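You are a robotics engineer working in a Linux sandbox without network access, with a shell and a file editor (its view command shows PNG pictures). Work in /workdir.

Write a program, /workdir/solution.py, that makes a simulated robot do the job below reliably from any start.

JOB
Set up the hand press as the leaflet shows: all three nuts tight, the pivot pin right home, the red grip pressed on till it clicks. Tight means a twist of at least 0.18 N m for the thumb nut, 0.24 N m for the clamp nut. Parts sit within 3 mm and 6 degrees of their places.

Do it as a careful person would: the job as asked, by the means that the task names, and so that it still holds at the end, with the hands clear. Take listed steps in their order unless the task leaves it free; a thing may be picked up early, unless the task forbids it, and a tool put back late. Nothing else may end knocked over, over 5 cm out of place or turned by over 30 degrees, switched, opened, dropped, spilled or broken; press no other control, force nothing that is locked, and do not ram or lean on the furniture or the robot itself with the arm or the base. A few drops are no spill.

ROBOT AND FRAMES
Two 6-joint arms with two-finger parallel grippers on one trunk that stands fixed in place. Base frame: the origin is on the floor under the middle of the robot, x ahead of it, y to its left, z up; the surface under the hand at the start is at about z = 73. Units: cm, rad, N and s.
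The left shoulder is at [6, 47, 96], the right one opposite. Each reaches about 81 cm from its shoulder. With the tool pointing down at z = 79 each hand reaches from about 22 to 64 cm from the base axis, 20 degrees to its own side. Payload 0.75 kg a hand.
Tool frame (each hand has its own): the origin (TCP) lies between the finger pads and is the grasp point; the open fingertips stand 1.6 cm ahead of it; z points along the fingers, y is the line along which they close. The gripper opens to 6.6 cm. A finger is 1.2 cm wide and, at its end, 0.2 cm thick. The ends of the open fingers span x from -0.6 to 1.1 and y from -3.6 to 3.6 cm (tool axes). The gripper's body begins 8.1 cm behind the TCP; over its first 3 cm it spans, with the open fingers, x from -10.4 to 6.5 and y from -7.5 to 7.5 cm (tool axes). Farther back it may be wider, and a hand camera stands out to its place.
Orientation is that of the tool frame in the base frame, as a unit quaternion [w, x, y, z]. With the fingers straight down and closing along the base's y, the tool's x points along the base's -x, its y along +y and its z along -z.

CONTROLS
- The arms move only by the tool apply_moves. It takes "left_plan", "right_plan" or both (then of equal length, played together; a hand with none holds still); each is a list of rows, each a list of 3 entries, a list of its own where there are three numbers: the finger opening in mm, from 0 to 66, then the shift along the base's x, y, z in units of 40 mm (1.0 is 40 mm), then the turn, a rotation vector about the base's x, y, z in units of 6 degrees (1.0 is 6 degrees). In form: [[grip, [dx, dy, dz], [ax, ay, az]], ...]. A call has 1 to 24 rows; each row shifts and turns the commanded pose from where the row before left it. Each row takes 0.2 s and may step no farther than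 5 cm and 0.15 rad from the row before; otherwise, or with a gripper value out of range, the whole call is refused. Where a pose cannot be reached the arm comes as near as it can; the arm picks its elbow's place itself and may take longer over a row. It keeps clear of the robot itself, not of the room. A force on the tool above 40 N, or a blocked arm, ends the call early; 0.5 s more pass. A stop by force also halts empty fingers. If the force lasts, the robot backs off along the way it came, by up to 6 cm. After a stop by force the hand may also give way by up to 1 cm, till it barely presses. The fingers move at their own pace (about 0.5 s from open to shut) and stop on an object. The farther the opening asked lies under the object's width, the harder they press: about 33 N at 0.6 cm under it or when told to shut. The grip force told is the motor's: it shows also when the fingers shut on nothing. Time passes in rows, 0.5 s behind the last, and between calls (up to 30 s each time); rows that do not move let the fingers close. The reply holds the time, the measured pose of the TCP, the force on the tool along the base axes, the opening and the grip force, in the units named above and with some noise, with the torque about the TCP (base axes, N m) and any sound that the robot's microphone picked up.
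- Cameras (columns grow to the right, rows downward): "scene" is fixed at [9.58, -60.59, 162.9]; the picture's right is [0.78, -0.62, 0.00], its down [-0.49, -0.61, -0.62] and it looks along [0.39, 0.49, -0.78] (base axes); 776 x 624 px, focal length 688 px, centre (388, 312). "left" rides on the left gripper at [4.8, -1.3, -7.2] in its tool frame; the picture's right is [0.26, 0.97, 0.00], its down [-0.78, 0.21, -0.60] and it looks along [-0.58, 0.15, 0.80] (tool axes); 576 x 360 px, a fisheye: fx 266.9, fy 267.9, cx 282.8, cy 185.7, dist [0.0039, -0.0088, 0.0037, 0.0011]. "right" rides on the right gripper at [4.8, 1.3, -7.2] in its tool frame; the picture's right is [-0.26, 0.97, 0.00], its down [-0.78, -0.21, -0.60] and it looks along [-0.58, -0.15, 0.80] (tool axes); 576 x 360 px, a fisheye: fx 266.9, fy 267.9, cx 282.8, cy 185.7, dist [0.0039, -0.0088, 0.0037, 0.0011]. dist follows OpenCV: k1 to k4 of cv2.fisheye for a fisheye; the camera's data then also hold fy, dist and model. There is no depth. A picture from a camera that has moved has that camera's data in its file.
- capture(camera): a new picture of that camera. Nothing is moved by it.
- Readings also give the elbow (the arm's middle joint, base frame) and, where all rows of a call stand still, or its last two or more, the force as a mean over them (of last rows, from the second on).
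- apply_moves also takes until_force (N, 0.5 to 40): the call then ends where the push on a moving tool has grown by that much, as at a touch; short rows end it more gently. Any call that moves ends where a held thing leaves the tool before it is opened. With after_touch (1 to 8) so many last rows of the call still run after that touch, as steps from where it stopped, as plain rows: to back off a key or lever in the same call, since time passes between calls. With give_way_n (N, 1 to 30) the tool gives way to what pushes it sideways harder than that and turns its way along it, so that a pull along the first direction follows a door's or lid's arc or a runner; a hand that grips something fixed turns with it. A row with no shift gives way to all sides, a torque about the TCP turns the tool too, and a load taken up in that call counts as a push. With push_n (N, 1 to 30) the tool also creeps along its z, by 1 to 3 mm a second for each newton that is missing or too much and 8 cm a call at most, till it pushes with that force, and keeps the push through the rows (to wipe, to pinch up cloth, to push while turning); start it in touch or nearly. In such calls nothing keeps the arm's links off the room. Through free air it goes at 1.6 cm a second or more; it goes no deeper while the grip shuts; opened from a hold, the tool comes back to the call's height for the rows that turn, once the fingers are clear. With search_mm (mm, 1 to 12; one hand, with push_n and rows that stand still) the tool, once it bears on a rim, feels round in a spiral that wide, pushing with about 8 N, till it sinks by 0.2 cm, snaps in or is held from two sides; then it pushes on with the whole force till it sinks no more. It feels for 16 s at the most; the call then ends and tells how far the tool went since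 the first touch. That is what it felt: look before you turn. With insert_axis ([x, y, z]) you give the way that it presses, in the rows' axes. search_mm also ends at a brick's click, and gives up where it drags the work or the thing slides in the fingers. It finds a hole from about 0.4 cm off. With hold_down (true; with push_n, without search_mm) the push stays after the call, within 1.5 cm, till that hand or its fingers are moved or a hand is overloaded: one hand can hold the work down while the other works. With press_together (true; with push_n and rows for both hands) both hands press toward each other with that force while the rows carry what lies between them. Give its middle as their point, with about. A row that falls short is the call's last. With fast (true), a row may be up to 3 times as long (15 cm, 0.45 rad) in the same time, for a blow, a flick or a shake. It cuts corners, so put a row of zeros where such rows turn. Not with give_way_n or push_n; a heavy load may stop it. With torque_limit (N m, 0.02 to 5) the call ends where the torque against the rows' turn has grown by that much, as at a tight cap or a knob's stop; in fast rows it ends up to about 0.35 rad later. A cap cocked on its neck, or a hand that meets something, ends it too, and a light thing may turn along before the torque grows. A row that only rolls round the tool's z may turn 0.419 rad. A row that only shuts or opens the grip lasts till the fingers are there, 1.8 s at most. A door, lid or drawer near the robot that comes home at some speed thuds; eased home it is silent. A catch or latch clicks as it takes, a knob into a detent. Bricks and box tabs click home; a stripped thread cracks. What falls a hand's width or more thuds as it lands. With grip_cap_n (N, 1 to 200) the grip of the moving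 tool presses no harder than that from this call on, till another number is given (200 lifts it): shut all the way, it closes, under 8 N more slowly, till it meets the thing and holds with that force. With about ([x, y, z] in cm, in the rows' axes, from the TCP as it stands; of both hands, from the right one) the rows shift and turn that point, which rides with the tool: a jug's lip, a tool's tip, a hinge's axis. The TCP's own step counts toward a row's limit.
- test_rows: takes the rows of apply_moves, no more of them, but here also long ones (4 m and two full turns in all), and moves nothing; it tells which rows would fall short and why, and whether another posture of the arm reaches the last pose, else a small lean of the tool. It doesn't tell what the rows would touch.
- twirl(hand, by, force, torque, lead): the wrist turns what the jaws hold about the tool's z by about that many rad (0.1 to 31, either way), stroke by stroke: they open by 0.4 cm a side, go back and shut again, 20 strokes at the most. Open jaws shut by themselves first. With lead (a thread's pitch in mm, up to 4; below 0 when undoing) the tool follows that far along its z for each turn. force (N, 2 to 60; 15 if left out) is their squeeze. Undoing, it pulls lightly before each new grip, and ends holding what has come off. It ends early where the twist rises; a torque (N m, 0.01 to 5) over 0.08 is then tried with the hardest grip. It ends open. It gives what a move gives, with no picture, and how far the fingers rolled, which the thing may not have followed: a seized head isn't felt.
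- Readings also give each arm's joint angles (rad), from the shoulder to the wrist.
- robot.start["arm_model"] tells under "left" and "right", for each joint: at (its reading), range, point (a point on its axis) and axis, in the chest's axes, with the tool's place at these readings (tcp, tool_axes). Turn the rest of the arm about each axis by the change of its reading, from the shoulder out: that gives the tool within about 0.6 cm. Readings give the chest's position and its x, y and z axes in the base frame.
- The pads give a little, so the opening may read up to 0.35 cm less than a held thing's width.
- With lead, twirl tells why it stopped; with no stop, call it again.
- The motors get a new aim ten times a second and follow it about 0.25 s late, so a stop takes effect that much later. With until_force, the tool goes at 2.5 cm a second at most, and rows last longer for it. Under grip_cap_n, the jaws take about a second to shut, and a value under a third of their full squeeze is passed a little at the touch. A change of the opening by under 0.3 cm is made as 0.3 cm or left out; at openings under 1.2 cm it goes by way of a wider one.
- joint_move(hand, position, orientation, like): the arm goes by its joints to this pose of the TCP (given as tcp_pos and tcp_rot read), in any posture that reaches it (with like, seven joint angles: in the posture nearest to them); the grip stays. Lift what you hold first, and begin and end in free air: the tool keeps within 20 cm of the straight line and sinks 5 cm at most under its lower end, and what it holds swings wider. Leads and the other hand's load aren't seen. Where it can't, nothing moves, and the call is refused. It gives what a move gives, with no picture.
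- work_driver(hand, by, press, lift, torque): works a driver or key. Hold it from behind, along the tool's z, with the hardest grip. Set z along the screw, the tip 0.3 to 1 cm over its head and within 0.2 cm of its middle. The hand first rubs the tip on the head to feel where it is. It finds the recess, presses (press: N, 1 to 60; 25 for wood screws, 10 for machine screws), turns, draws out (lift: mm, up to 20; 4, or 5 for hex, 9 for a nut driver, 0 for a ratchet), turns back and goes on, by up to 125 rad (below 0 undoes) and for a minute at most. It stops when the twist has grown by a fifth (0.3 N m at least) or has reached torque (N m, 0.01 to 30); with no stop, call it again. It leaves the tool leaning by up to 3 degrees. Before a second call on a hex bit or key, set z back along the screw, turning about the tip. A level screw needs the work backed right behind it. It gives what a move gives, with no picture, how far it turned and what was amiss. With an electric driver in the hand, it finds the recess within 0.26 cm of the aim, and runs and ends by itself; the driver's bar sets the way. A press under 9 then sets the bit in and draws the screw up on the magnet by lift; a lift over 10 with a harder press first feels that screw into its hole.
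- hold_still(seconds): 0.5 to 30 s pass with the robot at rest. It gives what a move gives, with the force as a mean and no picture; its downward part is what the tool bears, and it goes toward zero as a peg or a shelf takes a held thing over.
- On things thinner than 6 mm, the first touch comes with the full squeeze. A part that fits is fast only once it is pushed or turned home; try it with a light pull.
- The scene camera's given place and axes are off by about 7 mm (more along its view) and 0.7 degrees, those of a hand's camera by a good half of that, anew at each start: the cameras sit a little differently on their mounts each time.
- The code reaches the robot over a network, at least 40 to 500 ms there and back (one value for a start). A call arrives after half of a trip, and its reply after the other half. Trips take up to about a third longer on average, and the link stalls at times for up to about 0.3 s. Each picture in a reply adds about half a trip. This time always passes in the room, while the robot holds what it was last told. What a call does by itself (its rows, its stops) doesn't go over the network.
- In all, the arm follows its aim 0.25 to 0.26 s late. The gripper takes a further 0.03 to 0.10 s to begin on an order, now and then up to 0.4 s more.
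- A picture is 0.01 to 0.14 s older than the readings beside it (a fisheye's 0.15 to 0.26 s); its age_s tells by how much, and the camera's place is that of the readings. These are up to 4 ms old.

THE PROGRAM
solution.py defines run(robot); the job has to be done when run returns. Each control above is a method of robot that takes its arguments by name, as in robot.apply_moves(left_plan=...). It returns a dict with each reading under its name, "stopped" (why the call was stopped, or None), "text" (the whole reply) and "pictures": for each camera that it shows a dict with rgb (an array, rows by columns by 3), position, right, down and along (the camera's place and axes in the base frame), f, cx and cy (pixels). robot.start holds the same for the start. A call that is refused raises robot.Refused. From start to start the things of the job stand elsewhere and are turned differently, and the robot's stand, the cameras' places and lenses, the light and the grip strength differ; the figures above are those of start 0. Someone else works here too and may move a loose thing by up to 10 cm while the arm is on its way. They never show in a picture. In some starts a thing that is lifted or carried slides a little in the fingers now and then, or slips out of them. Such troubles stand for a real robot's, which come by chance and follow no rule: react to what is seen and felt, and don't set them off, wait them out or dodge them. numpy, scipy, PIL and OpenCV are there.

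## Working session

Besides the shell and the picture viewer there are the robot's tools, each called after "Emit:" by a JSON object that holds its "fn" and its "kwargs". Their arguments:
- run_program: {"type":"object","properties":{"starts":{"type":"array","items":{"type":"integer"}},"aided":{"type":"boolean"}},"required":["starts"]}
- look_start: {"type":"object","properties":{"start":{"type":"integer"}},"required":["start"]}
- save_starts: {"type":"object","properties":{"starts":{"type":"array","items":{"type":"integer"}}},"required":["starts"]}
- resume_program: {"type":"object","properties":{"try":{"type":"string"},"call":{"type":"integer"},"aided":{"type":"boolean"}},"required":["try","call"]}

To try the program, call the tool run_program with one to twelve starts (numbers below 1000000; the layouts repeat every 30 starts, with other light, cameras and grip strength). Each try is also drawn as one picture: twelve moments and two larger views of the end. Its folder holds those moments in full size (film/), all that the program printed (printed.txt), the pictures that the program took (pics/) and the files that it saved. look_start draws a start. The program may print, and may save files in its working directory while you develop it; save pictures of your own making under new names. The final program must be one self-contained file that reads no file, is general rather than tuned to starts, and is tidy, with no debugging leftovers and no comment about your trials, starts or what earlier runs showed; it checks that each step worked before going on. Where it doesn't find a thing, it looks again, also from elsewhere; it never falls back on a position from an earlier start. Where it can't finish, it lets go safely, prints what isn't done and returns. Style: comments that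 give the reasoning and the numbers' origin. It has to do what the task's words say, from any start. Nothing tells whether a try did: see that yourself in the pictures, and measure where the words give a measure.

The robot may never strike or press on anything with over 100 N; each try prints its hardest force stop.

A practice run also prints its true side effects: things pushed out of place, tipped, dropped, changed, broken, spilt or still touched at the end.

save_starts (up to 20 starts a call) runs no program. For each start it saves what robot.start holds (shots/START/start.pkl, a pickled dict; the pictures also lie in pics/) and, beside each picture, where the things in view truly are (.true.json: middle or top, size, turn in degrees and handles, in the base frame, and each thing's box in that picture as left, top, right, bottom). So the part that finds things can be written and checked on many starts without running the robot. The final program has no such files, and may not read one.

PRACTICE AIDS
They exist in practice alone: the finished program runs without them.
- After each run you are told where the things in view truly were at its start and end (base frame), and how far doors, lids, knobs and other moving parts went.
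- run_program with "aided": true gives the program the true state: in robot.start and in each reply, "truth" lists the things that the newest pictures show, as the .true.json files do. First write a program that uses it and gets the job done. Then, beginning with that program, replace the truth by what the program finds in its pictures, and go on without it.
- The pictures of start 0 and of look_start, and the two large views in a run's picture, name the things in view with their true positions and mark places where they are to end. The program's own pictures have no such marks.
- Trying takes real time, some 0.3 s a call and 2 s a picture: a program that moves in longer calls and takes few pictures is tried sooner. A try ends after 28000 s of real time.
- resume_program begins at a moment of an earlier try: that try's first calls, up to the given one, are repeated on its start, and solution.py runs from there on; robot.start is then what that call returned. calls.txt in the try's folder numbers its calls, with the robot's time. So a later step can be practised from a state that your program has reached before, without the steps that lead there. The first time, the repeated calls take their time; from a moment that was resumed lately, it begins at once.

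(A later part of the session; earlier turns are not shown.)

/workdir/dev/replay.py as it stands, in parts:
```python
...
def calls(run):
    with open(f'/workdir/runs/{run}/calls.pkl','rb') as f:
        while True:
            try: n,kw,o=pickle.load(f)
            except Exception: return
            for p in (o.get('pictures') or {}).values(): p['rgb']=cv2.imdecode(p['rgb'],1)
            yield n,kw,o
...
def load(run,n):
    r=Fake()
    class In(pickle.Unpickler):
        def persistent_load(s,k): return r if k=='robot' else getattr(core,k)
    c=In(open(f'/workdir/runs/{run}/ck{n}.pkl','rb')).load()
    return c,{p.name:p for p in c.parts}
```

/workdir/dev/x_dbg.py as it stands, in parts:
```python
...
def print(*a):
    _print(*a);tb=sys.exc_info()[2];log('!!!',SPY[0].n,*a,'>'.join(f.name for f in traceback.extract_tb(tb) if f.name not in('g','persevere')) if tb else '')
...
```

```bash
cd /workdir; cat src/j_hands.py src/k_fit.py
```

```text
# ---------------------------------------------------------------- picking up and setting down

@dataclasses.dataclass
class Carry:
    """One arm's way of taking a part from `start` to `end`, which may be its final place."""
    arm: Arm
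    grasp: np.ndarray
    width: float
    start: np.ndarray
    end: np.ndarray
    final: bool


class Hands(Finder):
    LIFT = 3 * Z
    NARROW, WIDE = 1.1, 2.4     # how much wider than a part the fingers open, where they must and may

    def holds(self, arm, part, poses, grasps, widths, shift):
        """The merit of each of the grasps (columns) at each pose (rows), and the best of the part's turns.

        The hand must be clear there, and the arm must also reach the pose moved by `shift`.
        All poses have the same side up, so the first tells which grasps come from above.
        """
        in_part = part.symmetries[:, None] @ grasps
        rising = poses[0, 2, :3] @ in_part[..., :3, :3]
        from_above = (rising[..., 2] < 0.1) & (np.abs(rising[..., 1]) < np.abs(rising[..., 1]).min() + 0.15)
        merit = np.full((len(poses), *from_above.shape), -np.inf, np.float32)
        at = np.argwhere(np.broadcast_to(from_above & (np.abs(rising[..., 1]) < 0.5), merit.shape))
        for batch in np.array_split(at, len(at) // 4000 + 1) if len(at) else []:
            tools = poses[batch[:, 0]] @ in_part[batch[:, 1], batch[:, 2]]
            q, away, width = arm.solve(tools), arm.solve(shifted(tools, shift)), widths[batch[:, 2]]
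            good = arm.reaches(q, 0.5 * DEG) & arm.reaches(away, DEG)
            good[good] = self.clear(arm, q[good], 0.2, width[good] + self.NARROW, [part], alone=True)
            roomy = self.clear(arm, q[good], 0.2, width[good] + self.WIDE, [part], alone=True, beside=0.6)
            easy = sum(0.15 * arm.reaches(end[good], spare * DEG) for end in (q, away) for spare in (6, 14))
            # With a nearly straight elbow the hand is hard to steer and its force is read falsely.
            easy -= np.interp(np.minimum(q, away)[good, 2] / DEG, [22, 36, 55], [2, 0.6, 0])
            strain = arm.strain(q[good], part.shape is HEAD)
            easy -= 4 * np.maximum(strain - 0.93, 0) + 3 * (strain > 1) * (shift is self.LIFT)
            merit[tuple(batch[good].T)] = 0.5 * roomy + easy - 0.5 * tools[good, 2, 2] - 0.05 * np.abs(q[good, 5])
        return merit.max(1), merit.argmax(1)

    def free_spots(self, part):
        """For each side that it rests on safely, poses in which the part could wait on the board."""
        for rest in part.rests[part.shape in (RAM, PIN):]:      # these two would topple off their tips
            yaws = part.yaws(rest, 15)
            spots = grid(np.arange(-18, 9, 2), np.arange(-34, 35, 2), yaws)
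            poses = pose(spots * [1, 1, 0], about(Z, spots[:, 2])) @ rest
            points = place(poses, part.shape.points) * [1, 1, 0]
            inside = outside(BOARD.solids[0].hull[:-2], points).max(1) < -1
            yield random.permutation(poses[inside & (self.relief([part]).room(points, 2.0) > -0.1)])[:len(yaws) * 30]

    def plan(self, part):
        """The next carry: to the part's place if an arm can do that, else to where a new grip is taken."""
        def rate(poses, shift, worth=None):
            """Merits and turns by pose, arm and grasp; with `worth` only for grasps that have any."""
            merit = np.full((len(poses), 2, len(part.grasps)), -np.inf)
            turn = np.zeros(merit.shape, int)
            for a, arm in enumerate(self.arms):
                g = np.arange(len(part.grasps)) if worth is None else np.flatnonzero(worth[a] > -np.inf)
                if len(g) and len(poses):
                    merit[:, a, g], turn[:, a, g] = self.holds(arm, part, poses, part.grasps[g], part.widths[g], shift)
            return merit + (part.merits if worth is None else worth), turn

        def best(poses, merit, turn, final):
            i, a, g = np.unravel_index(merit.argmax(), merit.shape)
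            return Carry(self.arms[a], part.grasps[g], part.widths[g], part.pose @ part.symmetries[first_turn[a, g]],
                         poses[i] @ part.symmetries[turn[i, a, g]], final)

        (first,), (first_turn,) = rate(part.pose[None], self.LIFT)
        last, turn = rate(part.short_of([part.slide]), (part.slide - part.standoff) * part.way)
        last[last < last.max() - 1.0] = first[first < first.max() - 2.5] = -np.inf  # rather a new grip than a poor one
        if (first + last).max() > -np.inf:
            return best([part.goal], first + last - part.merits, turn, True)
        spots, onward = list(self.free_spots(part)), last[0]
        for _ in range(2):
            useful = []
            for poses in spots:
                worth = rate(poses, self.LIFT, onward)[0].max((1, 2))
                poses, worth = poses[worth > -np.inf], worth[worth > -np.inf]
                merit, turn = rate(poses, self.LIFT, first)
                if np.isfinite(merit).any():
                    return best(poses, merit + worth[:, None, None], turn, False)
                useful.append(rate(poses[:12], self.LIFT)[0])
            onward = np.concatenate(useful).max(0, initial=-np.inf)
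        raise Setback(f"no hand can get at the {part.name}")

    def hover(self, arm, tool):
        """Go to the lowest pose straight above `tool` that leaves room to travel."""
        q = arm.solve(shifted(tool, np.outer(np.arange(0, 12, 0.5), Z)))
        for margin in (self.TRAVEL_ROOM, 1.0):
            free = self.clear(arm, q, margin, load=arm.load_points())
            if free.any():
                return self.travel(arm, q[free][0])
        raise Setback("no room above the place")

    def close_on(self, part, carry):
        arm, part.pose = carry.arm, carry.start
        self.park(self.other(arm))
        at_part = arm.solve(part.pose @ carry.grasp)[None]
        roomy = self.clear(arm, at_part, 0.2, carry.width + self.WIDE, [part], beside=0.6)[0]
        arm.opening = min(OPEN, carry.width + (self.WIDE if roomy else self.NARROW))
        self.hover(arm, part.pose @ carry.grasp)
        self.confirm(part, self.look(arm))
        if arm.feed(part.pose @ carry.grasp, -Z, 0.8, 0.12) < 0.5:
            arm.grip(0)
        if abs(arm.width - carry.width) > 0.45:
            arm.grip(min(OPEN, max(arm.width, carry.width) + self.NARROW))
            if not part.fitted:
                part.lose()
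            raise Setback(f"the {part.name} isn't between the fingers")
        arm.load, arm.in_hand, part.fitted = part, inv(arm.tool()) @ part.pose, False
        arm.in_hand = shifted(arm.in_hand, -Y * (arm.in_hand @ carry.grasp)[1, 3])     # the fingers centre it
        if carry.final:     # of the part's like turns, name the one that will lie as its goal does
            arm.in_hand = arm.in_hand @ inv(carry.end) @ part.goal

    def take_hold(self, part):
        """Grip a part that stands short of home, to push it on."""
        here = part.short_of(part.misfit(part.pose)[0])
        merit, turn = np.array([self.holds(arm, part, part.goal[None], part.grasps, part.widths, (here - part.goal)[:3, 3])
                                for arm in self.arms])[:, :, 0].swapaxes(0, 1)
        a, g = np.unravel_index((merit + part.merits).argmax(), merit.shape)
        if np.isinf(merit[a, g]):
            raise Setback(f"no hand can get at the {part.name}")
        like = part.symmetries[int(turn[a, g])]
        self.close_on(part, Carry(self.arms[a], part.grasps[g], part.widths[g], here @ like, part.goal @ like, True))
        return self.arms[a]

    def fetch(self, part):
        """Get the part into a hand, in a grip with which it can be fitted. Returns that arm."""
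        for _ in range(5):
            if part.pose is None:
                raise Setback(f"the {part.name} is not to be seen")
            carry = self.plan(part)
            self.close_on(part, carry)
            self.rise(carry.arm)
            if carry.final:
                return carry.arm
            self.set_down(carry.arm, carry.end)
        raise Setback(f"there is no good grip on the {part.name}")

    def set_down(self, arm, M):
        part = arm.load
        self.hover(arm, M @ inv(arm.in_hand))
        arm.feed(shifted(M @ inv(arm.in_hand), -0.4 * Z), -Z, 1.2, 0.2)
        self.release(arm)
        part.pose = M
        self.rise(arm)
        self.check(part)

    def put_aside(self, arm):
        part = arm.load
        self.park(self.other(arm))
        for poses in self.free_spots(part):
            merit, turn = self.holds(arm, part, poses, inv(arm.in_hand)[None], np.array([arm.width]), self.LIFT)
            if np.isfinite(merit).any():
                return self.set_down(arm, poses[merit.argmax()] @ part.symmetries[turn.flat[merit.argmax()]])
        raise Setback(f"there is no place to put the {part.name} down")

    def rise(self, arm):
        """Up till there is room to travel: straight, or by the elbow where the shoulder is too weak."""
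        heights = np.arange(1, 20, 0.5)
        tools = shifted(arm.tool(), np.outer(heights, Z))
        weak = arm.laden and arm.strain(arm.q, True) > 1
        if weak:
            swung = arm.tool(arm.q - np.outer(heights / FOREARM, np.eye(6)[2]))
            tools = shifted(arm.tool(), place(swung - arm.tool(), -WRIST_TO_TCP * Z))
        for margin in (self.TRAVEL_ROOM, 1.0):
            free = self.clear(arm, arm.solve(tools), margin, load=arm.load_points())
            if free.any():
                return arm.glide(tools[free][0]) if weak else arm.withdraw(tools[free][0], Z)

    def release(self, arm):
        part = arm.load
        part.pose, arm.load = arm.tool() @ arm.in_hand, None
        arm.grip(min(OPEN, arm.width + self.NARROW + 0.2))

    def confirm(self, part, view):
        """A last check that nobody has moved the part, if the camera faces it."""
        M, evidence = self.refit(part, [view], planar_doubt(3, 0.25))
        if evidence.expected > 15 and not part.fitted:
            if evidence.support < 0.45:
                part.lose()
                raise Setback(f"the {part.name} is no longer where it was")
            part.pose = M

    def refit_hosts(self, part, views):
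        """The head has some play on the column, and so has the lever in the head."""
        if part.host in self.parts:
            self.refit_hosts(part.host, views)
            M, evidence = self.fit_part(part.host, part.host.pose, views, planar_doubt(1, 0.1))
            if evidence.support > 0.45:
                self.move(part.host, M)

    def measure_load(self, arm):
        """Fit the held part and its host to a picture from each hand, so that the arm's own errors cancel."""
        part, views = arm.load, [self.look(self.other(arm)), self.look(arm)]
        self.refit_hosts(part, views)
        # Between the pads a part can slide, and above all swivel.
        tool, swivel = views[1].tool, np.array([1.5, 10, 1.5]) * DEG * part.plainness
        spread = (carried_over(place(part.pose, part.shape.centre) - tool[:3, 3]) @ np.kron(np.eye(2), tool[:3, :3])
                  * [*swivel, 0.4, 0.15, 0.4])
        M, evidence = self.refit(part, views, spread @ spread.T)
        if evidence.support < 0.4:
            raise Setback(f"the {part.name} has shifted in the fingers")
        part.pose, arm.in_hand = M, inv(tool) @ M
        return views, evidence
# ---------------------------------------------------------------- fitting the parts

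class Fitter(Hands):
    def tool_at(self, arm, gap):
        """The tool's pose with its load `gap` short of home."""
        return arm.load.short_of(gap) @ inv(arm.in_hand)

    def watch(self, arm, gap):
        """Bring the other hand's camera to where it sees the load from the side."""
        focus = place(arm.load.short_of(gap), arm.load.shape.points)
        self.face(self.other(arm), focus, (15, 26), (20, 60), [arm.camera(arm.q, arm.errors)])

    def line_up(self, arm):
        """Hold the load before its place and measure it. If it has swivelled, the hand may need another side."""
        part = arm.load
        for _ in range(3):
            self.park(self.other(arm))
            self.hover(arm, self.tool_at(arm, part.standoff))
            arm.glide(self.tool_at(arm, part.standoff), rest=True)
            self.watch(arm, part.entry + 0.5)
            self.measure_load(arm)
            q = arm.solve(self.tool_at(arm, [part.slide, part.standoff]))
            if self.clear(arm, q, 0.05, arm.width + self.NARROW, [part], alone=True).all() and q[:, 2].min() > 30 * DEG:
                return
            merit, turn = self.holds(arm, part, part.short_of([part.slide]), inv(arm.in_hand)[None],
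                                     np.array([arm.width]), (part.slide - part.standoff) * part.way)
            if np.isinf(merit).all():
                break
            self.rise(arm)
            arm.in_hand = arm.in_hand @ inv(part.symmetries[turn.item()])
        raise Setback(f"the {part.name} sits askew in the fingers")

    def enter(self, arm):
        """Get the load started in its place."""
        part = arm.load
        depth = 0.2 if part.pitch else 0.4      # a nut's thread begins 2 mm inside it
        for attempt in range(6):
            if attempt % 2:
                self.measure_load(arm)          # resting on the rim, it shows its miss most plainly
            else:
                self.line_up(arm)
            goal = self.tool_at(arm, part.entry - depth)
            self.jostle()
            if arm.feed(goal, part.way, depth, 0.6 * part.play) > 0.4 * depth and attempt % 2:
                arm.push(part.way, 3, search_mm=3)
            if (goal - arm.tool())[:3, 3] @ part.way <= 0.4 * depth:
                return self.park(self.other(arm))
            if attempt % 2:
                self.draw_out(arm)
        raise Setback(f"the {part.name} won't go in")

    def draw_out(self, arm):
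        part = arm.load
        gap, aside, _ = part.misfit(arm.tool() @ arm.in_hand)
        if aside < 1 and gap < part.standoff:
            arm.withdraw(shifted(arm.tool(), (gap - part.standoff) * part.way), -part.way)
        self.rise(arm)

    def seat(self, arm):
        """Guide a started load home, and a little beyond, so that it surely bears."""
        part = arm.load
        for force in (4, 8):
            if arm.feed(self.tool_at(arm, part.slide - 0.2), part.way, part.standoff, 0.1, force) < 0.45:
                return
            arm.push(part.way, force, search_mm=2)
        raise Setback(f"the {part.name} sticks on its way home")

    def press_till_click(self, arm):
        forces = [14, 19, 24, 30]       # push fits take up to 24 N
        while not any(sound in self.readings.get("heard", "") for sound in ("click", "snap")):
            if not forces:
                raise Setback(f"the {arm.load.name} doesn't click")
            arm.push(arm.load.way, forces.pop(0), rows=12)

    def examine(self, part):
        """Measure a part that has been let go in its place. Returns how far it is from home."""
        self.jostle()
        part.fitted = True      # so that it follows the base, should that have slid
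        views = self.close_ups(part.shape, part.pose, (25, 60))
        self.refit_hosts(part, views)
        doubt = block_diag(np.eye(3) * (part.plainness * DEG) ** 2, 0.1 ** 2 * np.eye(3) + 0.1 * np.outer(part.way, part.way))
        M, evidence = best_of(self.fit_part(part, start, views, doubt)
                              for start in (part.pose, *part.short_of(np.arange(0, part.slide + 0.5, 0.4))))
        if evidence.support < 0.5:
            anyhow = self.refit(part, views, np.diag([15 * DEG * part.plainness] * 3 + [0.8] * 3) ** 2)
            M, evidence = anyhow if anyhow[1].support > evidence.support + 0.1 else (M, evidence)
        gap, aside, turn = part.misfit(M)
        self.move(part, M)
        if evidence.support < 0.35 or aside > 0.3 or turn > 6 * DEG or gap > part.entry + 0.1:
            part.fitted = False
            if evidence.support < 0.45:
                part.lose()
            raise Setback(f"the {part.name} isn't in its place")
        return gap
```

```bash
cd /workdir; cat src/l_nuts.py src/m_job.py; cat dev/x_dbg.py dev/x_log.py dev/replay.py; cat dbg lg
```

```text
# ---------------------------------------------------------------- the nuts

class Wrench(Fitter):
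    """Turns nuts with the whole arm. With the wrist alone it can't: they are too far for an upright hand."""
    STEP = 6 * DEG
    TURNS = pose(R=about(Z, -STEP * np.arange(60)))

    def sweeps(self, arm, nut, grasps, most, steady=False):
        """For each turn of the nut and each grasp, how many clockwise steps the hand can make from there.

        `steady` rules out that the shoulder reverses on the way, as its friction then shoves the press.
        """
        q = arm.solve((pose(nut.goal[:3, 3]) @ self.TURNS[:, None] @ grasps).reshape(-1, 4, 4))
        good = arm.reaches(q, 3 * DEG) & (q[:, 2] > 40 * DEG)
        good[good] = self.clear(arm, q[good], 0.1, nut.widths[0] + self.NARROW, [nut], alone=True, beside=0.6)
        q, good = q.reshape(len(self.TURNS), -1, 6), good.reshape(len(self.TURNS), -1)
        change = np.roll(q, -1, 0) - q
        good &= np.roll(good, -1, 0) & (np.abs(change).max(2) < 20 * DEG)
        if steady:
            good &= change[..., 1] > 0
        runs = np.zeros(good.shape, int)
        for _ in range(most):
            runs = (np.roll(runs, -1, 0) + 1) * good
        return runs + good * 0.3 * np.cos(q[..., 5]) * np.minimum(q[..., 2], 1)    # camera on top, elbow bent

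    def best_stroke(self, nut, most, steady=False):
        """The arm, and its tool's poses relative to the nut's foot, for the longest firm stroke."""
        runs = np.array([self.sweeps(arm, nut, nut.grasps, most, steady) for arm in self.arms])
        a, start, g = np.unravel_index((np.log(runs + 0.1) + 0.5 * nut.merits).argmax(), runs.shape)
        if runs[a, start, g] < 3:
            raise Setback(f"no hand can turn the {nut.name}")
        return self.arms[a], np.roll(self.TURNS, -start, 0)[:round(runs[a, start, g]) + 1] @ nut.grasps[g]

    def start_nut(self, arm):
        """Set the nut on its stud and give it a first stroke, bearing down, so that the thread catches."""
        nut = arm.load
        arm.in_hand = arm.in_hand @ inv(self.TURNS[self.sweeps(arm, nut, inv(arm.in_hand)[None], 15).argmax()])
        self.enter(arm)
        count = round(self.sweeps(arm, nut, inv(arm.in_hand)[None], 15)[0, 0])
        arm.follow(arm.solve(shifted(arm.tool() @ arm.in_hand, -0.15 * Z) @ self.TURNS[:count + 1] @ inv(arm.in_hand)))

    def strokes(self, nut, arm, stroke):
        """Each time, bring the open hand to the stroke's start, wherever the press now stands; yield its path."""
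        def path(lift):
            return shifted(stroke, nut.pose[:3, 3] + lift * Z)

        self.park(self.other(arm))
        arm.opening = nut.widths[0] + self.NARROW
        self.hover(arm, path(0)[0])
        while True:
            self.jostle()
            self.look(arm)
            if arm.feed(path(0)[0], -Z, 0, 0.1) > 0.4:
                raise Setback(f"the fingers don't get round the {nut.name}")
            yield arm.solve(path(0))
            arm.follow(arm.solve(path(0.5)[::-1]))

    def pinch(self, nut, arm, force):
        arm.grip(0, force)
        if abs(arm.width - nut.widths[0]) > 0.4:
            raise Setback(f"the {nut.name} isn't between the fingers")

    def run_down(self, nut):
        """Spin the nut down to its seat. A light grip slips before it drags the loose base about."""
        gap, force = self.examine(nut), 4
        while gap > 0.06:
            arm, stroke = self.best_stroke(nut, 22)
            advance = nut.pitch * (len(stroke) - 1) / len(self.TURNS)
            for path in itertools.islice(self.strokes(nut, arm, stroke), int(min(gap, 0.4) / advance) + 2):
                self.pinch(nut, arm, force)
                arm.follow(path)
                arm.grip(nut.widths[0] + self.NARROW)
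                nut.pose = nut.short_of(max(nut.misfit(nut.pose)[0] - advance, 0))
            self.rise(arm)
            before, gap = gap, self.examine(nut)
            if before - gap < 0.4 * min(before, 0.4):
                if gap < 0.16:      # it no longer sinks, and is home as far as pictures can tell
                    return
                if force > 20:
                    nut.fitted = False
                    raise Setback(f"the {nut.name} doesn't run down its thread")
                force *= 2.5

    def tighten(self, nut):
        """Turn with the hardest grip till the twist is well over what is asked.

        The motors' friction shows in the torque, but alike at the same point of each stroke,
        so a stroke with open fingers gives the zero.
        """
        def twist_at(q):
            arm.follow([q])
            return arm.read("ft_torque")[2]

        arm, stroke = self.best_stroke(nut, 8, steady=True)
        strokes = self.strokes(nut, arm, stroke)
        idle = [twist_at(q) for q in next(strokes)[1:]]
        tight = 0
        for path in itertools.islice(strokes, 24):
            self.pinch(nut, arm, 200)
            twists = []
            for q, zero in zip(path[1:], idle):
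                twists.append(twist_at(q) - zero)
                if np.mean([0, *twists][-2:]) > 1.45 * nut.tight:
                    break
            arm.grip(nut.widths[0] + self.NARROW)
            tight += max(twists) > 1.2 * nut.tight
            if tight == 2:
                return self.rise(arm)
        raise Setback(f"the {nut.name} doesn't get tight")
# ---------------------------------------------------------------- the job

class Job(Wrench):
    TRIES = 7

    def fit(self, part):
        """Bring a part into its place, from wherever the last try left it."""
        if not part.fitted:
            arm = self.fetch(part)
            self.readings.pop("heard", None)
            self.start_nut(arm) if part.pitch else self.enter(arm)
        elif part.pitch or self.is_home(part):
            return
        else:
            arm = self.take_hold(part)
        if not part.pitch:
            self.seat(arm)
        if part.shape is GRIP:
            self.press_till_click(arm)
        gap = part.misfit(arm.tool() @ arm.in_hand)[0]
        self.release(arm)
        part.pose, part.fitted = part.short_of(max(gap, 0)), True
        self.rise(arm)
        if not part.pitch and not self.is_home(part):
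            raise Setback(f"the {part.name} isn't right home")

    def is_home(self, part):
        return self.examine(part) < (0.1 if part.shape is PIN else 0.22)

    def recover(self):
        """Get both hands empty and clear, and find what has gone astray."""
        for arm in sorted(self.arms, key=lambda arm: arm.load is not None):
            if arm.load:
                self.draw_out(arm)
                self.put_aside(arm)
            elif not arm.is_parked:
                if arm.opening == 0:
                    arm.grip(min(OPEN, arm.width + self.NARROW))
                self.rise(arm)
        self.find_again()

    def persevere(self, step, *parts):
        for attempt in range(self.TRIES):
            try:
                if attempt:
                    self.recover()
                return step(*parts)
            except (Setback, self.robot.Refused) as setback:
                print(f"Setback: {setback}.")
        raise Setback(f"no success in {self.TRIES} tries")

    def steps(self):
        for part in self.parts:
            yield f"fit the {part.name}", self.screw_on if part.pitch else self.fit, part
            if part.name == "right thumb nut":      # it draws the fence down, which eases the other nut
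                other = self.parts[self.parts.index(part) - 1]
                yield f"tighten the {other.name} again", self.tighten, other

    def screw_on(self, nut):
        self.fit(nut)
        self.run_down(nut)
        self.tighten(nut)

    def stand_clear(self):
        for arm in self.arms:
            self.park(arm)

    def work(self, to_do):
        try:
            while to_do:
                self.persevere(*to_do[0][1:])
                del to_do[0]
            print("The press is set up.")
        except Setback:
            print("Not done: " + "; ".join(step[0] for step in to_do) + ".")
        with contextlib.suppress(Setback):
            self.persevere(self.let_go if to_do else self.stand_clear)

    def let_go(self):
        self.recover()
        self.stand_clear()


def run(robot):
    job = Job(robot)
    job.work([("find the parts", job.take_stock), *job.steps()])
def wrap(cls,name,after):
    f=getattr(cls,name)
    def g(self,*a,**k):
        n=self.robot.n;pre={x.side:x.in_hand for x in getattr(self,'arms',[])};pre['t']=time.process_time();r=f(self,*a,**k);pre['t']=time.process_time()-pre['t'];after(self,r,n,pre,*a,**k);return r
    setattr(cls,name,g)
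def f1(x): return '['+' '.join('%.1f'%y for y in x)+']'
def true(c,p,M=None):
    b=c.robot.truth.get(('press work board',False))
    if not b: return ''
    o=np.array([b['centre'][0]+5,b['centre'][1],73.9]);m=place(p.pose if M is None else M,p.shape.centre)
    T=[t for t in c.robot.last_truth+list(c.robot.truth.values()) if KEY.get(t['name']) and p.name.endswith(KEY[t['name']])]
    if not T: return 'T?'
    t=min(T,key=lambda t:norm(t['centre']-o-m));return 'T%s t%d'%(f1(t['centre']-o-m),t['tilt'])
def _m(c,r,n,pre,a):
    views,e=r;p=a.load;snap(c,p.name,views,place(p.pose,p.shape.centre))
    log(c.robot.n,'measured %.2f %.2f part %.2f'%(views[0].support,views[1].support,e.support),f1(step_to(pre[a.side],a.in_hand)*K6))
wrap(Hands,'measure_load',_m)
def _s(a,r,n,pre,goal,way,mouth,tol,force=0):
    f=a.in_hand if a.load else np.eye(4)
    if a.load or a.robot.n-n>20 or r>.15: log(a.robot.n,'feed',a.robot.n-n,f1(step_to(goal@f,a.tool()@f)*K6),'J3 %.0f'%(a.q[2]/DEG),'F',f1(a.read('wrist_force')))
wrap(Arm,'feed',_s)
wrap(Hands,'plan',lambda c,r,n,pre,p:log(n,'plan',r.arm.side,'final' if r.final else 'park'+f1(r.end[:3,3]),r.width,'tilts',f1([angle((M@r.grasp)[:3,2],-Z)/DEG for M in(r.start,r.end)]),'cpu %.0f'%pre['t']))
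def _cu(c,r,n,pre,*a): c.robot.views=r
wrap(Finder,'close_ups',_cu)
wrap(Finder,'survey',lambda c,r,n,pre,a:log(c.robot.n,'survey',len(r),'cpu %.0f'%pre['t']))
_ex=Fitter.examine
def examine(c,p):
    try: return _ex(c,p)
    finally:
        M=p.goal if p.pose is None else p.pose;V=getattr(c.robot,'views',[])
        if V:
            snap(c,'ex_'+p.name,V,place(M,p.shape.centre));e=c.fit_part(p,M,V,1e-8*np.eye(6),(2,))[1]
            log(c.robot.n,'examine %.2f %.2f part %.2f'%(V[0].support,V[1].support,e.support),f1(np.array(p.misfit(M))*[10,10,1/DEG]),true(c,p,M),'base',f1((step_to(np.eye(4),c.base.pose)*K6)[2:5]))
Fitter.examine=examine
_rec=Finder.recognise
def recognise(c,views):
    M=c.missing;t=time.process_time();n=c.robot.n;_rec(c,views)
    log(c.robot.n,'recognise',c.robot.n-n,'cpu %.0f'%(time.process_time()-t),'|'.join(p.name+' '+('MISSING' if p.pose is None else f1(place(p.pose,p.shape.centre))+' t%.0f '%(angle(p.pose[:3,2],Z)/DEG)+true(c,p)) for p in M if len(M)<5 or p.pose is None or __import__('re').search(r'\?|\.[3-9]|[1-9]\.',true(c,p)) or 3<angle(p.pose[:3,2],Z)/DEG%90<83))
Finder.recognise=recognise
_pers=Job.persevere
def persevere(c,step,*parts):
    checkpoint(c);log('=====',step.__name__,*[p.name for p in parts],'t %.0f cpu %.0f'%(c.readings['time_s'],time.process_time()));_pers(c,step,*parts);c.stage=getattr(c,'stage',0)+1
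Job.persevere=persevere
_print=print
def print(*a):
    _print(*a);tb=sys.exc_info()[2];log('!!!',SPY[0].n,*a,'>'.join(f.name for f in traceback.extract_tb(tb) if f.name not in('g','persevere')) if tb else '')
SPY=[]
def run(robot):
    if robot.start['time_s']>0: r,n=open('/workdir/dev/resume.txt').read().split();c=restore(robot,r,int(n))[0];c.readings.update(robot.start)
    else: c=Job(Spy(robot))
    SPY.append(c.robot)
    try: c.work([("find the parts",c.take_stock),*c.steps()][getattr(c,'stage',0):])
    except Exception: log('CRASH',traceback.format_exc()[-900:])
    import resource;log('END t %.0f cpu %.0f MB %.0f'%(c.readings['time_s'],time.process_time(),resource.getrusage(0).ru_maxrss/1e3))
import pickle,time,sys,traceback
cv2.setNumThreads(1)
np.set_printoptions(precision=2,suppress=True,linewidth=200)
LOG=open('log.txt','w')
def log(*a): __import__("builtins").print(*a,file=LOG,flush=True)
K6=np.r_[[1/DEG]*3,[10]*3]
class Spy:
    def __init__(s,r): s.r=r;s.start=r.start;s.Refused=r.Refused;s.n=0;s.truth={};s.f=open('calls.pkl','wb');s.keep('start',{},r.start)
    def keep(s,name,kw,out):
        s.last_truth=out.get('truth') or getattr(s,'last_truth',[])
        for t in out.get('truth') or []: s.truth[t['name'],t['name']=='thumb nut' and t['centre'][1]>-2.5]=t
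        o=dict(out);o.pop('text',None)
        if o.get('pictures'): o['pictures']={k:dict(p,rgb=cv2.imencode('.png',p['rgb'])[1]) for k,p in o['pictures'].items()}
        pickle.dump((name,kw,o),s.f);s.f.flush()
    def __getattr__(s,name):
        def call(**kw):
            out=getattr(s.r,name)(**kw);s.n+=1;s.keep(name,kw,out)
            extra=[l for l in out['text'].split('\n') if l and not l.startswith(('left_','right_','time_s','chest','left joints','right joints'))]
            if extra and name!='capture': log('   TEXT',s.n,' | '.join(extra)[:300])
            return out
        return call
SHAPES={k:v for k,v in globals().items() if isinstance(v,Shape)}
class _Out(pickle.Pickler):
    def persistent_id(s,o):
        if isinstance(o,Spy): return 'robot'
        if isinstance(o,type) and globals().get(o.__name__) is o and o.__module__==Spy.__module__: return o.__name__
        if isinstance(o,Shape): return [k for k,v in SHAPES.items() if v is o][0]
def checkpoint(c):
    c.reliefs={};n=c.robot.n;log('CHECKPOINT',n)
    with open('ck%d.pkl'%n,'wb') as f: _Out(f).dump(c)
def restore(robot,run,n):
    r=Spy(robot);r.n=n
    class In(pickle.Unpickler):
        def persistent_load(s,k): return r if k=='robot' else globals()[k]
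    c=In(open(f'/workdir/runs/{run}/ck{n}.pkl','rb')).load()
    return c,{p.name:p for p in c.parts}
import os;os.environ['OMP_NUM_THREADS']='1';os.environ['OPENBLAS_NUM_THREADS']='1'
import sys,pickle,time,glob,json
from core import *
import core
cv2.setNumThreads(1)
np.set_printoptions(precision=2,suppress=True,linewidth=200)
K6=np.r_[[1/DEG]*3,[10]*3]
def calls(run):
    with open(f'/workdir/runs/{run}/calls.pkl','rb') as f:
        while True:
            try: n,kw,o=pickle.load(f)
            except Exception: return
            for p in (o.get('pictures') or {}).values(): p['rgb']=cv2.imdecode(p['rgb'],1)
            yield n,kw,o
class Fake:
    def capture(s,camera): return s.out
def replay(run,cls=None,n=99):
    it=calls(run);r=Fake();r.start=next(it)[2];c=(cls or Eyes)(r);V=[]
    for name,kw,o in it:
        if name=='capture':
            r.out=o;V.append(c.look(c.arms[kw['camera']=='right']))
            if len(V)>=n: break
        else: c.readings.update(o)
    return c,V
def draw(v,things,z=1,crop=None):
    im=cv2.resize(v.rgb[...,::-1],None,fx=z,fy=z,interpolation=cv2.INTER_CUBIC).copy()
    things=[t for t in things if t.pose is not None]
    for t in things:
        H=[s.hull@inv(o.pose) for o in things if o is not t for s in o.shape.solids]
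        for u in v.edges(t.shape,t.pose,H)[1]: cv2.circle(im,tuple(np.round(((u+0.5)*z-0.5)*8).astype(int).tolist()),6,(255,0,255),-1,cv2.LINE_AA,3)
    if crop is not None: im=cv2.getRectSubPix(im,(crop[1],crop[1]),tuple(((v.pixels(crop[0])+.5)*z).clip(0,5000).tolist()))
    return im
def sheet(I,n,name='/workdir/tmp/a.jpg'):
    I=list(I);I+=[I[0]*0]*(-len(I)%n);cv2.imwrite(name,np.vstack([np.hstack(I[i:i+n]) for i in range(0,len(I),n)]))
def load(run,n):
    r=Fake()
    class In(pickle.Unpickler):
        def persistent_load(s,k): return r if k=='robot' else getattr(core,k)
    c=In(open(f'/workdir/runs/{run}/ck{n}.pkl','rb')).load()
    return c,{p.name:p for p in c.parts}
#!/bin/bash
# dev build with logging; ./dbg run n -> resume from that checkpoint
cd /workdir; [ -n "$1" ] && echo "$1 $2" > dev/resume.txt
./build.sh dev/x_log.py dev/x_truth.py dev/x_dbg.py
sed -i 's/^\( *\)tight += \(.*\)$/&;log(self.robot.n,"twist",arm.side[0],np.round(100*np.array(twists)).astype(int),"base",f1((step_to(np.eye(4),self.base.pose)*K6)[2:5]))/' solution.py
python3 -c "import ast;ast.parse(open('/workdir/solution.py').read())"
#!/bin/bash
sed 's/  */ /g; s/\[ /[/g; s/ \]/]/g; s/np.float64//g; s/\(\.[0-9][0-9]\)[0-9]*/\1/g; s/stopped in row \([0-9]*\) ([a-z]* hand)/@\1/; s/; the commanded pose is now the measured one//; s/array//g; s/ *|* *stops so far: [0-9]*, the hardest at [0-9]* N//; s/it sank and bears again, or is held from two sides/SANK/; s/the [a-z]* tool went since the first touch/went/' "$@" | grep -v 'TEXT [0-9]*$'
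```

```bash
cd /workdir; ./lg runs/040_start77/log.txt | grep -v "CHECKPOINT" | cut -c1-170 | head -130; cat dev/x_truth.py; cat build.sh
```

```text
===== take_stock t 0 cpu 4
60 survey 18 cpu 10
83 recognise 23 cpu 82 washer [-16.0 16.0 1.2] t7 T[0.0 -0.0 -0.2] t0|spring MISSING
!!! 83 Setback: the spring is not to be seen. take_stock
98 survey 5 cpu 2
142 recognise 44 cpu 61 spring MISSING
216 survey 30 cpu 20
224 recognise 8 cpu 33 spring [23.5 -6.2 0.2] t91 T[-14.3 -30.0 0.9] t0
===== fit fence t 711 cpu 223
224 plan left final 2.2 tilts [42.0 42.0] cpu 0
247 measured 0.76 0.78 part 0.83 [-1.0 0.2 -0.9 -0.1 0.4 0.2]
269 feed 22 [-0.3 -0.0 -0.3 0.1 -1.2 3.5] J3 73 F [-8.5 5.2 5.4]
271 measured 0.78 0.81 part 0.84 [0.6 -0.3 0.6 0.2 0.0 -0.0]
282 feed 11 [-0.4 -0.2 -0.1 0.4 0.7 -0.4] J3 73 F [-1.6 0.3 3.6]
288 feed 5 [-0.6 -0.3 -0.1 0.9 -0.0 2.0] J3 73 F [-17.1 11.1 13.7]
294 examine 0.82 0.76 part 0.75 [0.1 0.2 1.6] T[0.1 -0.0 -0.0] t0 base [-0.0 0.5 -0.0]
===== fit die t 815 cpu 228
294 plan left final 2.58 tilts [12.0 12.0] cpu 1
315 measured 0.85 0.79 part 0.81 [0.4 1.6 0.0 0.0 -0.1 -0.3]
324 feed 9 [0.2 0.5 -0.1 -0.9 0.5 -0.7] J3 55 F [7.5 -10.5 0.8]
331 feed 6 [-0.4 -0.0 -0.0 0.4 -0.6 1.8] J3 56 F [-2.4 1.6 14.6]
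337 examine 0.80 0.76 part 0.74 [-0.0 0.6 0.8] T[0.1 0.0 -0.0] t0 base [-0.0 0.1 0.1]
===== fit spacer t 880 cpu 233
337 plan left final 4.28 tilts [42.0 42.0] cpu 0
354 feed 15 [-0.4 -0.0 0.5 0.2 -1.0 4.8] J3 81 F [-3.5 2.8 4.7]
363 measured 0.84 0.79 part 0.74 [-0.4 -0.2 -0.1 -0.4 0.4 0.5]
374 feed 11 [0.2 0.3 0.3 -0.0 0.1 -1.0] J3 60 F [4.1 -3.7 1.6]
393 feed 17 [-0.3 -0.3 0.7 -0.4 0.1 -0.5] J3 68 F [1.2 0.6 2.5]
400 examine 0.80 0.81 part 0.76 [0.1 0.6 0.6] T[0.0 -0.1 -0.1] t0 base [-0.0 -0.0 0.2]
===== screw_on left thumb nut t 967 cpu 239
400 plan right final 2.45 tilts [42.0 42.0] cpu 1
423 measured 0.82 0.81 part 0.84 [-0.9 -0.9 0.9 -0.0 0.6 -0.5]
432 feed 9 [-0.4 0.1 0.3 -0.2 0.3 -0.1] J3 58 F [6.5 8.2 -1.7]
444 examine 0.80 0.82 part 0.83 [5.9 0.2 1.1] T[0.0 -0.0 -0.0] t0 base [0.3 -0.7 -0.6]
590 examine 0.80 0.83 part 0.86 [2.1 0.3 1.0] T[-0.0 -0.1 -0.0] t0 base [0.3 -0.5 -0.4]
 TEXT 649 @14: the held thing left the tool
 TEXT 661 @5: the held thing left the tool
 TEXT 676 @7: the held thing left the tool
684 examine 0.77 0.80 part 0.73 [0.1 0.0 0.7] T[0.0 0.0 -0.0] t0 base [0.3 -0.9 -0.1]
724 twist l [10 7 15 19 17 13 27 52] base [0.4 -1.0 0.8]
740 twist l [22 16 20 26 35] base [0.4 -0.9 1.0]
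===== screw_on right thumb nut t 1553 cpu 255
741 plan left final 2.45 tilts [30.0 30.0] cpu 1
762 measured 0.83 0.81 part 0.86 [0.5 -0.5 -0.0 -0.1 0.7 0.4]
766 feed 4 [-0.0 0.1 -0.4 -0.5 0.0 0.0] J3 38 F [-0.2 -1.1 5.1]
777 examine 0.91 0.86 part 0.81 [6.1 0.0 0.6] T[-0.0 -0.0 -0.1] t0 base [0.2 -1.0 0.4]
905 examine 0.83 0.85 part 0.74 [2.1 0.2 1.4] T[-0.0 -0.0 0.0] t0 base [0.2 -1.2 0.2]
 TEXT 977 @11: the held thing left the tool
985 examine 0.88 0.84 part 0.80 [-0.1 0.0 0.6] T[0.0 -0.0 -0.0] t0 base [0.1 -1.1 0.2]
1016 twist r [4 3 1 24 29] base [0.1 -1.4 -0.1]
1030 twist r [27 24 10 11 13 43] base [0.0 -1.3 0.1]
===== tighten left thumb nut t 2098 cpu 271
1066 twist l [25 16 10 7 37 43] base [0.2 -1.3 0.9]
1085 twist l [20 17 13 13 36 37] base [-0.0 -1.2 0.3]
===== fit head t 2163 cpu 272
1086 plan left final 3.6 tilts [48.0 48.0] cpu 0
1113 measured 0.87 0.92 part 0.73 [-0.4 0.3 0.3 0.0 1.1 0.4]
1129 feed 16 [0.1 -0.2 -0.4 0.9 -1.6 0.6] J3 64 F [-0.8 -1.5 -0.4]
1143 feed 13 [0.2 -0.6 -0.3 1.4 -1.6 2.2] J3 70 F [-9.0 11.8 6.1]
1149 examine 0.84 0.82 part 0.69 [-0.2 0.2 0.6] T[0.1 -0.0 -0.1] t1 base [-0.1 -0.9 0.3]
===== fit washer t 2256 cpu 278
1149 plan left final 3.0 tilts [30.5 36.0] cpu 0
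!!! 1151 Setback: the washer is no longer where it was. fit>fetch>close_on>confirm
1158 survey 2 cpu 2
1158 recognise 0 cpu 1 washer [-16.0 16.0 1.1] t4 T[0.0 0.0 -0.1] t0
1158 plan left final 3.0 tilts [31.8 36.0] cpu 0
1179 measured 0.87 0.77 part 0.79 [0.1 -2.6 -0.1 -0.6 0.7 1.5]
1186 feed 7 [0.3 -0.1 -0.0 0.8 -0.7 0.6] J3 52 F [2.5 -3.4 4.3]
1190 feed 2 [0.3 -0.1 -0.0 1.1 -0.6 0.6] J3 52 F [3.8 -3.5 4.0]
1197 examine 0.80 0.76 part 0.74 [0.7 0.6 0.7] T[-0.0 -0.0 -0.1] t1 base [0.1 -1.2 0.4]
===== screw_on clamp nut t 2345 cpu 286
1197 plan left final 3.4 tilts [36.0 36.0] cpu 0
1226 measured 0.82 0.89 part 0.70 [0.1 0.1 -1.2 1.5 0.5 1.8]
1231 feed 5 [-0.2 -0.3 -0.1 0.1 0.4 0.3] J3 40 F [2.1 -3.5 7.3]
1240 examine 0.82 0.83 part 0.63 [7.9 0.6 2.1] T[0.0 -0.1 -0.1] t0 base [-0.1 -1.0 0.2]
 TEXT 1332 @6: the held thing left the tool
 TEXT 1341 @23: the held thing left the tool
 TEXT 1348 @23: the held thing left the tool
1356 examine 0.84 0.77 part 0.69 [4.2 0.2 1.9] T[0.0 -0.0 -0.0] t0 base [-0.0 -1.0 0.0]
 TEXT 1418 @4: the held thing left the tool
 TEXT 1447 @24: the held thing left the tool
 TEXT 1466 @23: the held thing left the tool
 TEXT 1486 @24: the held thing left the tool
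1494 examine 0.83 0.78 part 0.65 [0.7 0.3 1.5] T[0.0 -0.0 -0.1] t0 base [0.2 -1.2 1.0]
 TEXT 1507 @3: the held thing left the tool
1538 examine 0.58 0.73 part 0.61 [0.3 5.8 2.5] T[0.0 0.0 -0.0] t0 base [-0.4 -1.5 2.0]
!!! 1538 Setback: the clamp nut isn't in its place. screw_on>run_down>examine>examine
1539 plan left final 3.4 tilts [43.1 42.0] cpu 0
 TEXT 1558 | @2: the force on the tool passed its limit at 40 N (the readings are from after the stop)
 TEXT 1560 | @2: the force on the tool passed its limit at 40 N (the readings are from after the stop)
1567 measured 0.60 0.75 part 0.66 [-0.1 -2.8 -0.2 2.9 0.0 2.7]
1568 feed 1 [1.3 1.6 -0.8 -9.3 -0.9 -6.8] J3 60 F [-23.3 17.7 -7.3]
1576 examine 0.52 0.47 part 0.71 [0.0 8.6 1.1] T[-0.0 -0.0 -0.0] t0 base [-0.3 -1.4 1.9]
!!! 1576 Setback: the clamp nut isn't in its place. screw_on>run_down>examine>examine
1577 plan left final 3.4 tilts [36.4 36.0] cpu 0
 TEXT 1595 | @2: the held thing left the tool
!!! 1595 Setback: the clamp nut slipped out. screw_on>fit>fetch>rise>withdraw>glide>follow>send
1623 survey 9 cpu 4
1649 recognise 26 cpu 64 clamp nut MISSING|spring [9.3 -36.2 1.1] t90 T[-0.1 0.0 0.0] t0
1722 survey 30 cpu 22
1748 recognise 26 cpu 75 clamp nut MISSING
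!!! 1748 Setback: the clamp nut is not to be seen. screw_on>fit>fetch
1772 survey 9 cpu 5
1808 recognise 36 cpu 60 clamp nut [19.1 -31.5 1.7] t103 T[-14.9 31.7 15.6] t0
!!! 1808 Setback: no hand can get at the clamp nut. screw_on>fit>fetch>plan
!!! 1810 Setback: no hand can get at the clamp nut. screw_on>fit>fetch>plan
!!! 1811 Setback: no hand can get at the clamp nut. screw_on>fit>fetch>plan
!!! 1811 Not done: fit the clamp nut; fit the spring; fit the ram; fit the lever; fit the pivot pin; fit the red grip. work
===== let_go t 3891 cpu 607
END t 3916 cpu 607 MB 716
KEY={'lower die':'die','guide fence':'fence','square spacer':'spacer','press head':'head','thick washer':'washer','return spring':'spring','press ram':'ram','press lever':'lever','pivot pin':'pivot pin','thumb nut':'thumb nut','clamp nut':'clamp nut','lever grip':'red grip'}
def from_truth(c,parts,things):
    base=[t for t in things if t['name']=='press work board'][0];o=c.o=np.array([base['centre'][0]+5,base['centre'][1],73.9])
    P={p.name:p for p in parts}
    for t in things:
        k=KEY.get(t['name'])
        if t['name']=='leaflet':
            c.leaflet.pose=pose([*(t['centre']-o)[:2],TABLE],about(Z,(t['yaw']+90)*DEG))@pose([-9.3,0,0])
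        if not k: continue
        M=pose(np.array([*t['centre'][:2],t['foot_top_z'][0]])-o,about(Z,t['yaw']*DEG))
        if k in('head','lever'): M=M@pose(R=about(Z,np.pi/2))
        if k=='head': M=M@pose([5.35,0,0])
        if k=='pivot pin': M=pose(t['centre']-o,about(X,np.pi/2))@pose([0,0,-2.75])
        if k=='thumb nut': k=('left ' if M[1,3]>0 else 'right ')+k
        P[k].pose=M
    return P
def draw(v,things,z=1,crop=None):
    im=cv2.resize(v.rgb[...,::-1],None,fx=z,fy=z,interpolation=cv2.INTER_CUBIC).copy()
    things=[t for t in things if t.pose is not None]
    for t in things:
        H=[s.hull@inv(o.pose) for o in things if o is not t for s in o.shape.solids]
        for u in v.edges(t.shape,t.pose,H)[1]: cv2.circle(im,tuple(np.round(((u+0.5)*z-0.5)*8).astype(int).tolist()),6,(255,0,255),-1,cv2.LINE_AA,3)
    if crop is not None: im=cv2.getRectSubPix(im,(crop[1],crop[1]),tuple(((v.pixels(crop[0])+.5)*z).clip(0,5000).tolist()))
    return im
def snap(c,name,views,at):
    cv2.imwrite('s%03d_%s.jpg'%(c.robot.n,name.replace(' ','_')),np.hstack([draw(v,c.things,2,(at,480)) for v in views]))
def st(a,tag,goal=None):
    log('%4d %5.0f %-8s'%(a.robot.n,a.readings['time_s'],tag),a.side[0],'err',None if goal is None else step_to(goal,a.tool()@(a.in_hand if a.load else np.eye(4)))*K6,'F',a.read('wrist_force'),'w',a.width)
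#!/bin/bash
# concatenates src/*.py into dev/core.py (and, with an argument, into solution.py)
cd /workdir; python3 - "$@" <<'PY'
import glob,sys
s='\n\n\n'.join(open(f).read().strip('\n') for f in sorted(glob.glob('src/*.py')))+'\n'
open('dev/core.py','w').write(s)
if sys.argv[1:]: open('solution.py','w').write(s+(''.join('\n\n'+open(f).read() for f in sys.argv[1:] if f!='final')))
PY
```

```bash
cd /workdir; cat > /tmp/a.py <<'E'
from replay import *
import collections
C=collections.Counter();T=collections.Counter();P=collections.Counter();R=collections.Counter();t0=0
f=open('/workdir/runs/040_start77/calls.pkl','rb')
while True:
    try: n,kw,o=pickle.load(f)
    except Exception: break
    rows=len(kw.get('left_plan') or kw.get('right_plan') or [])
    k=n+('_short' if 0<rows<=3 else '')
    C[k]+=1;t=o.get('time_s',t0);T[k]+=t-t0;t0=t;P[k]+=len(o.get('pictures') or {});R[k]+=rows
print(C,T,P,R)
E
./py /tmp/a.py; ls -la --time-style=full-iso runs/040_start77/ | awk '{print $7,$9}' | sort | cut -c1-8,19- | awk 'NR%4==1' | head -30; du -sh runs; df -h /workdir | tail -1
```

```text
Counter({'apply_moves_short': 875, 'apply_moves': 611, 'capture': 314, 'joint_move': 13, 'start': 1}) Counter({'apply_moves': 2841.200000000001, 'apply_moves_short': 1052.4999999999984, 'joint_move': 22.40000000000009, 'start': 0.0, 'capture': 0.0}) Counter({'capture': 314, 'start': 3, 'joint_move': 0, 'apply_moves_short': 0, 'apply_moves': 0}) Counter({'apply_moves': 9848, 'apply_moves_short': 1255, 'start': 0, 'joint_move': 0, 'capture': 0})
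 
15:01:45 solution.py
15:18:31 s271_fence.jpg
15:21:27 s337_ex_die.jpg
15:24:02 ck400.pkl
15:39:32 s684_ex_left_thumb_nut.jpg
15:53:08 s905_ex_right_thumb_nut.jpg
16:01:33 s1113_head.jpg
16:04:23 s1197_ex_washer.jpg
16:11:24 s1356_ex_clamp_nut.jpg
16:21:37 s1576_ex_clamp_nut.jpg
16:38:24 calls.pkl
1.3G	runs
/dev/vda        252G  2.8G   79G   4% /
```

```bash
cd /workdir; cat > /tmp/a.py <<'E'
from replay import *
f=open('/workdir/runs/040_start77/calls.pkl','rb');i=-1;last=None
while True:
    try: n,kw,o=pickle.load(f)
    except Exception: break
    i+=1
    if i==1490: print([(t['name'],list(t.keys())) for t in o['truth']][:1],[t['name'] for t in o['truth']])
    if 1484<i<1540:
        T={t['name']:t for t in o.get('truth') or []}
        s=[(np.round(T[k]['centre'][:2],1).tolist(),T[k]['yaw']) for k in ('press base','press work board') if k in T]
        rows=len(kw.get('left_plan') or kw.get('right_plan') or [])
        side='left' if 'left_plan' in kw else 'right'
        print(i,n[:3],side[0],rows,kw.get('grip_cap_n',''),s if s!=last else '',*([o[side+'_gripper_width'],o[side+'_grasp_force'],o[side+'_wrist_force'],o[side+'_ft_torque'][2],o['time_s']] if n!='capture' else []));last=s
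E
./py /tmp/a.py
```

```text
1485 app l 2 4 [([50.4, 2.6], -90.0), ([45.5, 2.5], -90.0)] 3.44 5.4 [-1.0, 2.2, 3.5] 0.08 2916.5
1486 app l 24   1.48 0.0 [-2.7, 0.1, 0.2] 0.21 2923.2
1487 app l 2 200  4.48 0.0 [-14.0, 8.0, -2.2] 0.17 2924.4
1488 app l 3   4.48 0.1 [0.7, -1.5, -6.8] 0.14 2925.7
1489 joi r 0   3.55 0.1 [-0.2, 0.1, -0.7] 0.0 2927.0
[('lower die', ['name', 'centre', 'size', 'yaw', 'tilt', 'foot_top_z'])] ['lower die', 'guide fence', 'square spacer', 'press head', 'thick washer', 'return spring', 'press ram', 'press lever', 'pivot pin', 'thumb nut', 'thumb nut', 'clamp nut', 'lever grip', 'press base', 'press work board', 'leaflet']
1490 app l 1   4.48 0.1 [5.3, -3.2, 0.1] -0.04 2927.8
1491 app l 12   4.48 0.1 [13.4, -8.9, 3.1] -0.09 2930.9
1492 cap r 0  
1493 app l 21   4.48 0.1 [5.7, -10.0, 0.2] 0.17 2936.6
1494 cap r 0  
1495 app l 16   4.48 0.0 [-10.9, 16.9, -1.6] -0.19 2941.2
1496 app l 16   4.48 0.1 [-9.6, 11.3, -3.8] -0.09 2945.1
1497 cap r 0  
1498 app l 2   4.48 0.0 [14.5, -18.8, 0.4] 0.14 2946.4
1499 app l 2   4.48 0.1 [1.5, -2.6, 3.7] 0.17 2947.6
1500 app l 2   4.48 0.1 [4.7, -6.2, 3.6] 0.16 2948.6
1501 app l 2   4.48 0.0 [2.5, -3.7, 3.5] 0.14 2949.7
1502 app l 2   4.48 0.0 [2.9, -4.7, 3.9] 0.18 2950.7
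1503 app l 1   4.48 0.0 [2.4, -3.7, 3.6] 0.2 2951.5
1504 app l 1   4.48 0.0 [1.7, -2.8, 4.5] 0.13 2952.3
1505 app l 1   4.48 0.0 [2.6, -4.6, 4.0] 0.18 2953.2
1506 app l 2 4  3.63 5.2 [-12.6, 16.3, -0.1] -0.23 2954.8
1507 app l 23   3.48 4.2 [-11.9, 16.3, -4.2] -0.1 2956.1
1508 app l 2 200  4.55 0.1 [-5.9, 8.9, -1.8] -0.16 2957.9
1509 app l 19  [([52.5, 6.4], -142.0), ([45.5, 2.5], -90.0)] 4.37 0.1 [16.4, -9.4, -3.6] -0.09 2962.4
1510 app l 18   4.37 0.0 [-12.8, 16.9, -0.5] -0.09 2966.6
1511 cap r 0  
1512 app l 2   4.37 0.5 [1.6, -1.7, 2.7] 0.12 2968.0
1513 app l 2   4.37 0.2 [4.3, -6.1, 5.6] 0.18 2969.0
1514 app l 2   4.37 0.6 [-6.2, 7.1, 3.5] 0.03 2970.1
1515 app l 1   4.37 0.7 [3.9, -7.5, 5.0] 0.17 2970.9
1516 app l 1   4.37 0.9 [3.1, -6.8, 4.5] 0.19 2971.7
1517 app l 1   4.37 0.4 [-1.8, -2.2, 3.2] 0.16 2972.6
1518 app l 1   4.37 1.2 [-4.2, 1.9, 2.3] 0.18 2973.4
1519 app l 2 4  3.63 3.2 [1.9, -4.5, 1.8] -0.18 2979.2
1520 app l 24   3.48 6.1 [-21.7, 9.3, -6.2] 0.14 2984.6
1521 app l 2 200  4.48 0.0 [-18.8, 9.6, -3.0] 0.18 2985.8
1522 app l 23   4.48 0.2 [-12.4, 16.8, -1.1] -0.11 2991.1
1523 cap r 0  
1524 app l 2   4.48 0.5 [2.4, -2.4, 6.2] 0.19 2992.4
1525 app l 2   4.51 1.2 [5.0, -5.5, 6.1] 0.21 2993.4
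1526 app l 2   4.48 0.4 [-0.5, -1.7, 5.4] 0.1 2994.5
1527 app l 1   4.48 0.5 [1.6, -1.7, 4.3] 0.16 2995.3
1528 app l 1   4.48 0.5 [-2.9, 2.1, 3.2] 0.2 2996.1
1529 app l 2 4  3.51 3.0 [3.3, -7.8, 4.0] 0.12 3002.0
1530 app l 24   1.18 0.0 [-22.1, 11.7, -1.9] 0.17 3008.0
1531 app l 2 200  4.44 0.0 [-20.8, 10.7, -1.9] 0.15 3009.2
1532 app l 5   4.44 0.0 [-12.6, 7.1, 0.1] 0.1 3010.9
1533 joi r 0   3.55 0.0 [-0.2, 0.0, -0.1] 0.02 3012.3
1534 app l 1   4.44 0.0 [-4.6, 2.8, -2.6] 0.15 3013.2
1535 app l 22   4.44 0.1 [-2.7, 4.1, -4.0] 0.03 3018.2
1536 cap r 0  
1537 app l 19   4.44 0.1 [-4.2, 6.3, -1.9] -0.22 3023.6
1538 cap r 0  
1539 app l 1   4.44 0.0 [1.7, 0.6, -5.9] -0.16 3025.5
```

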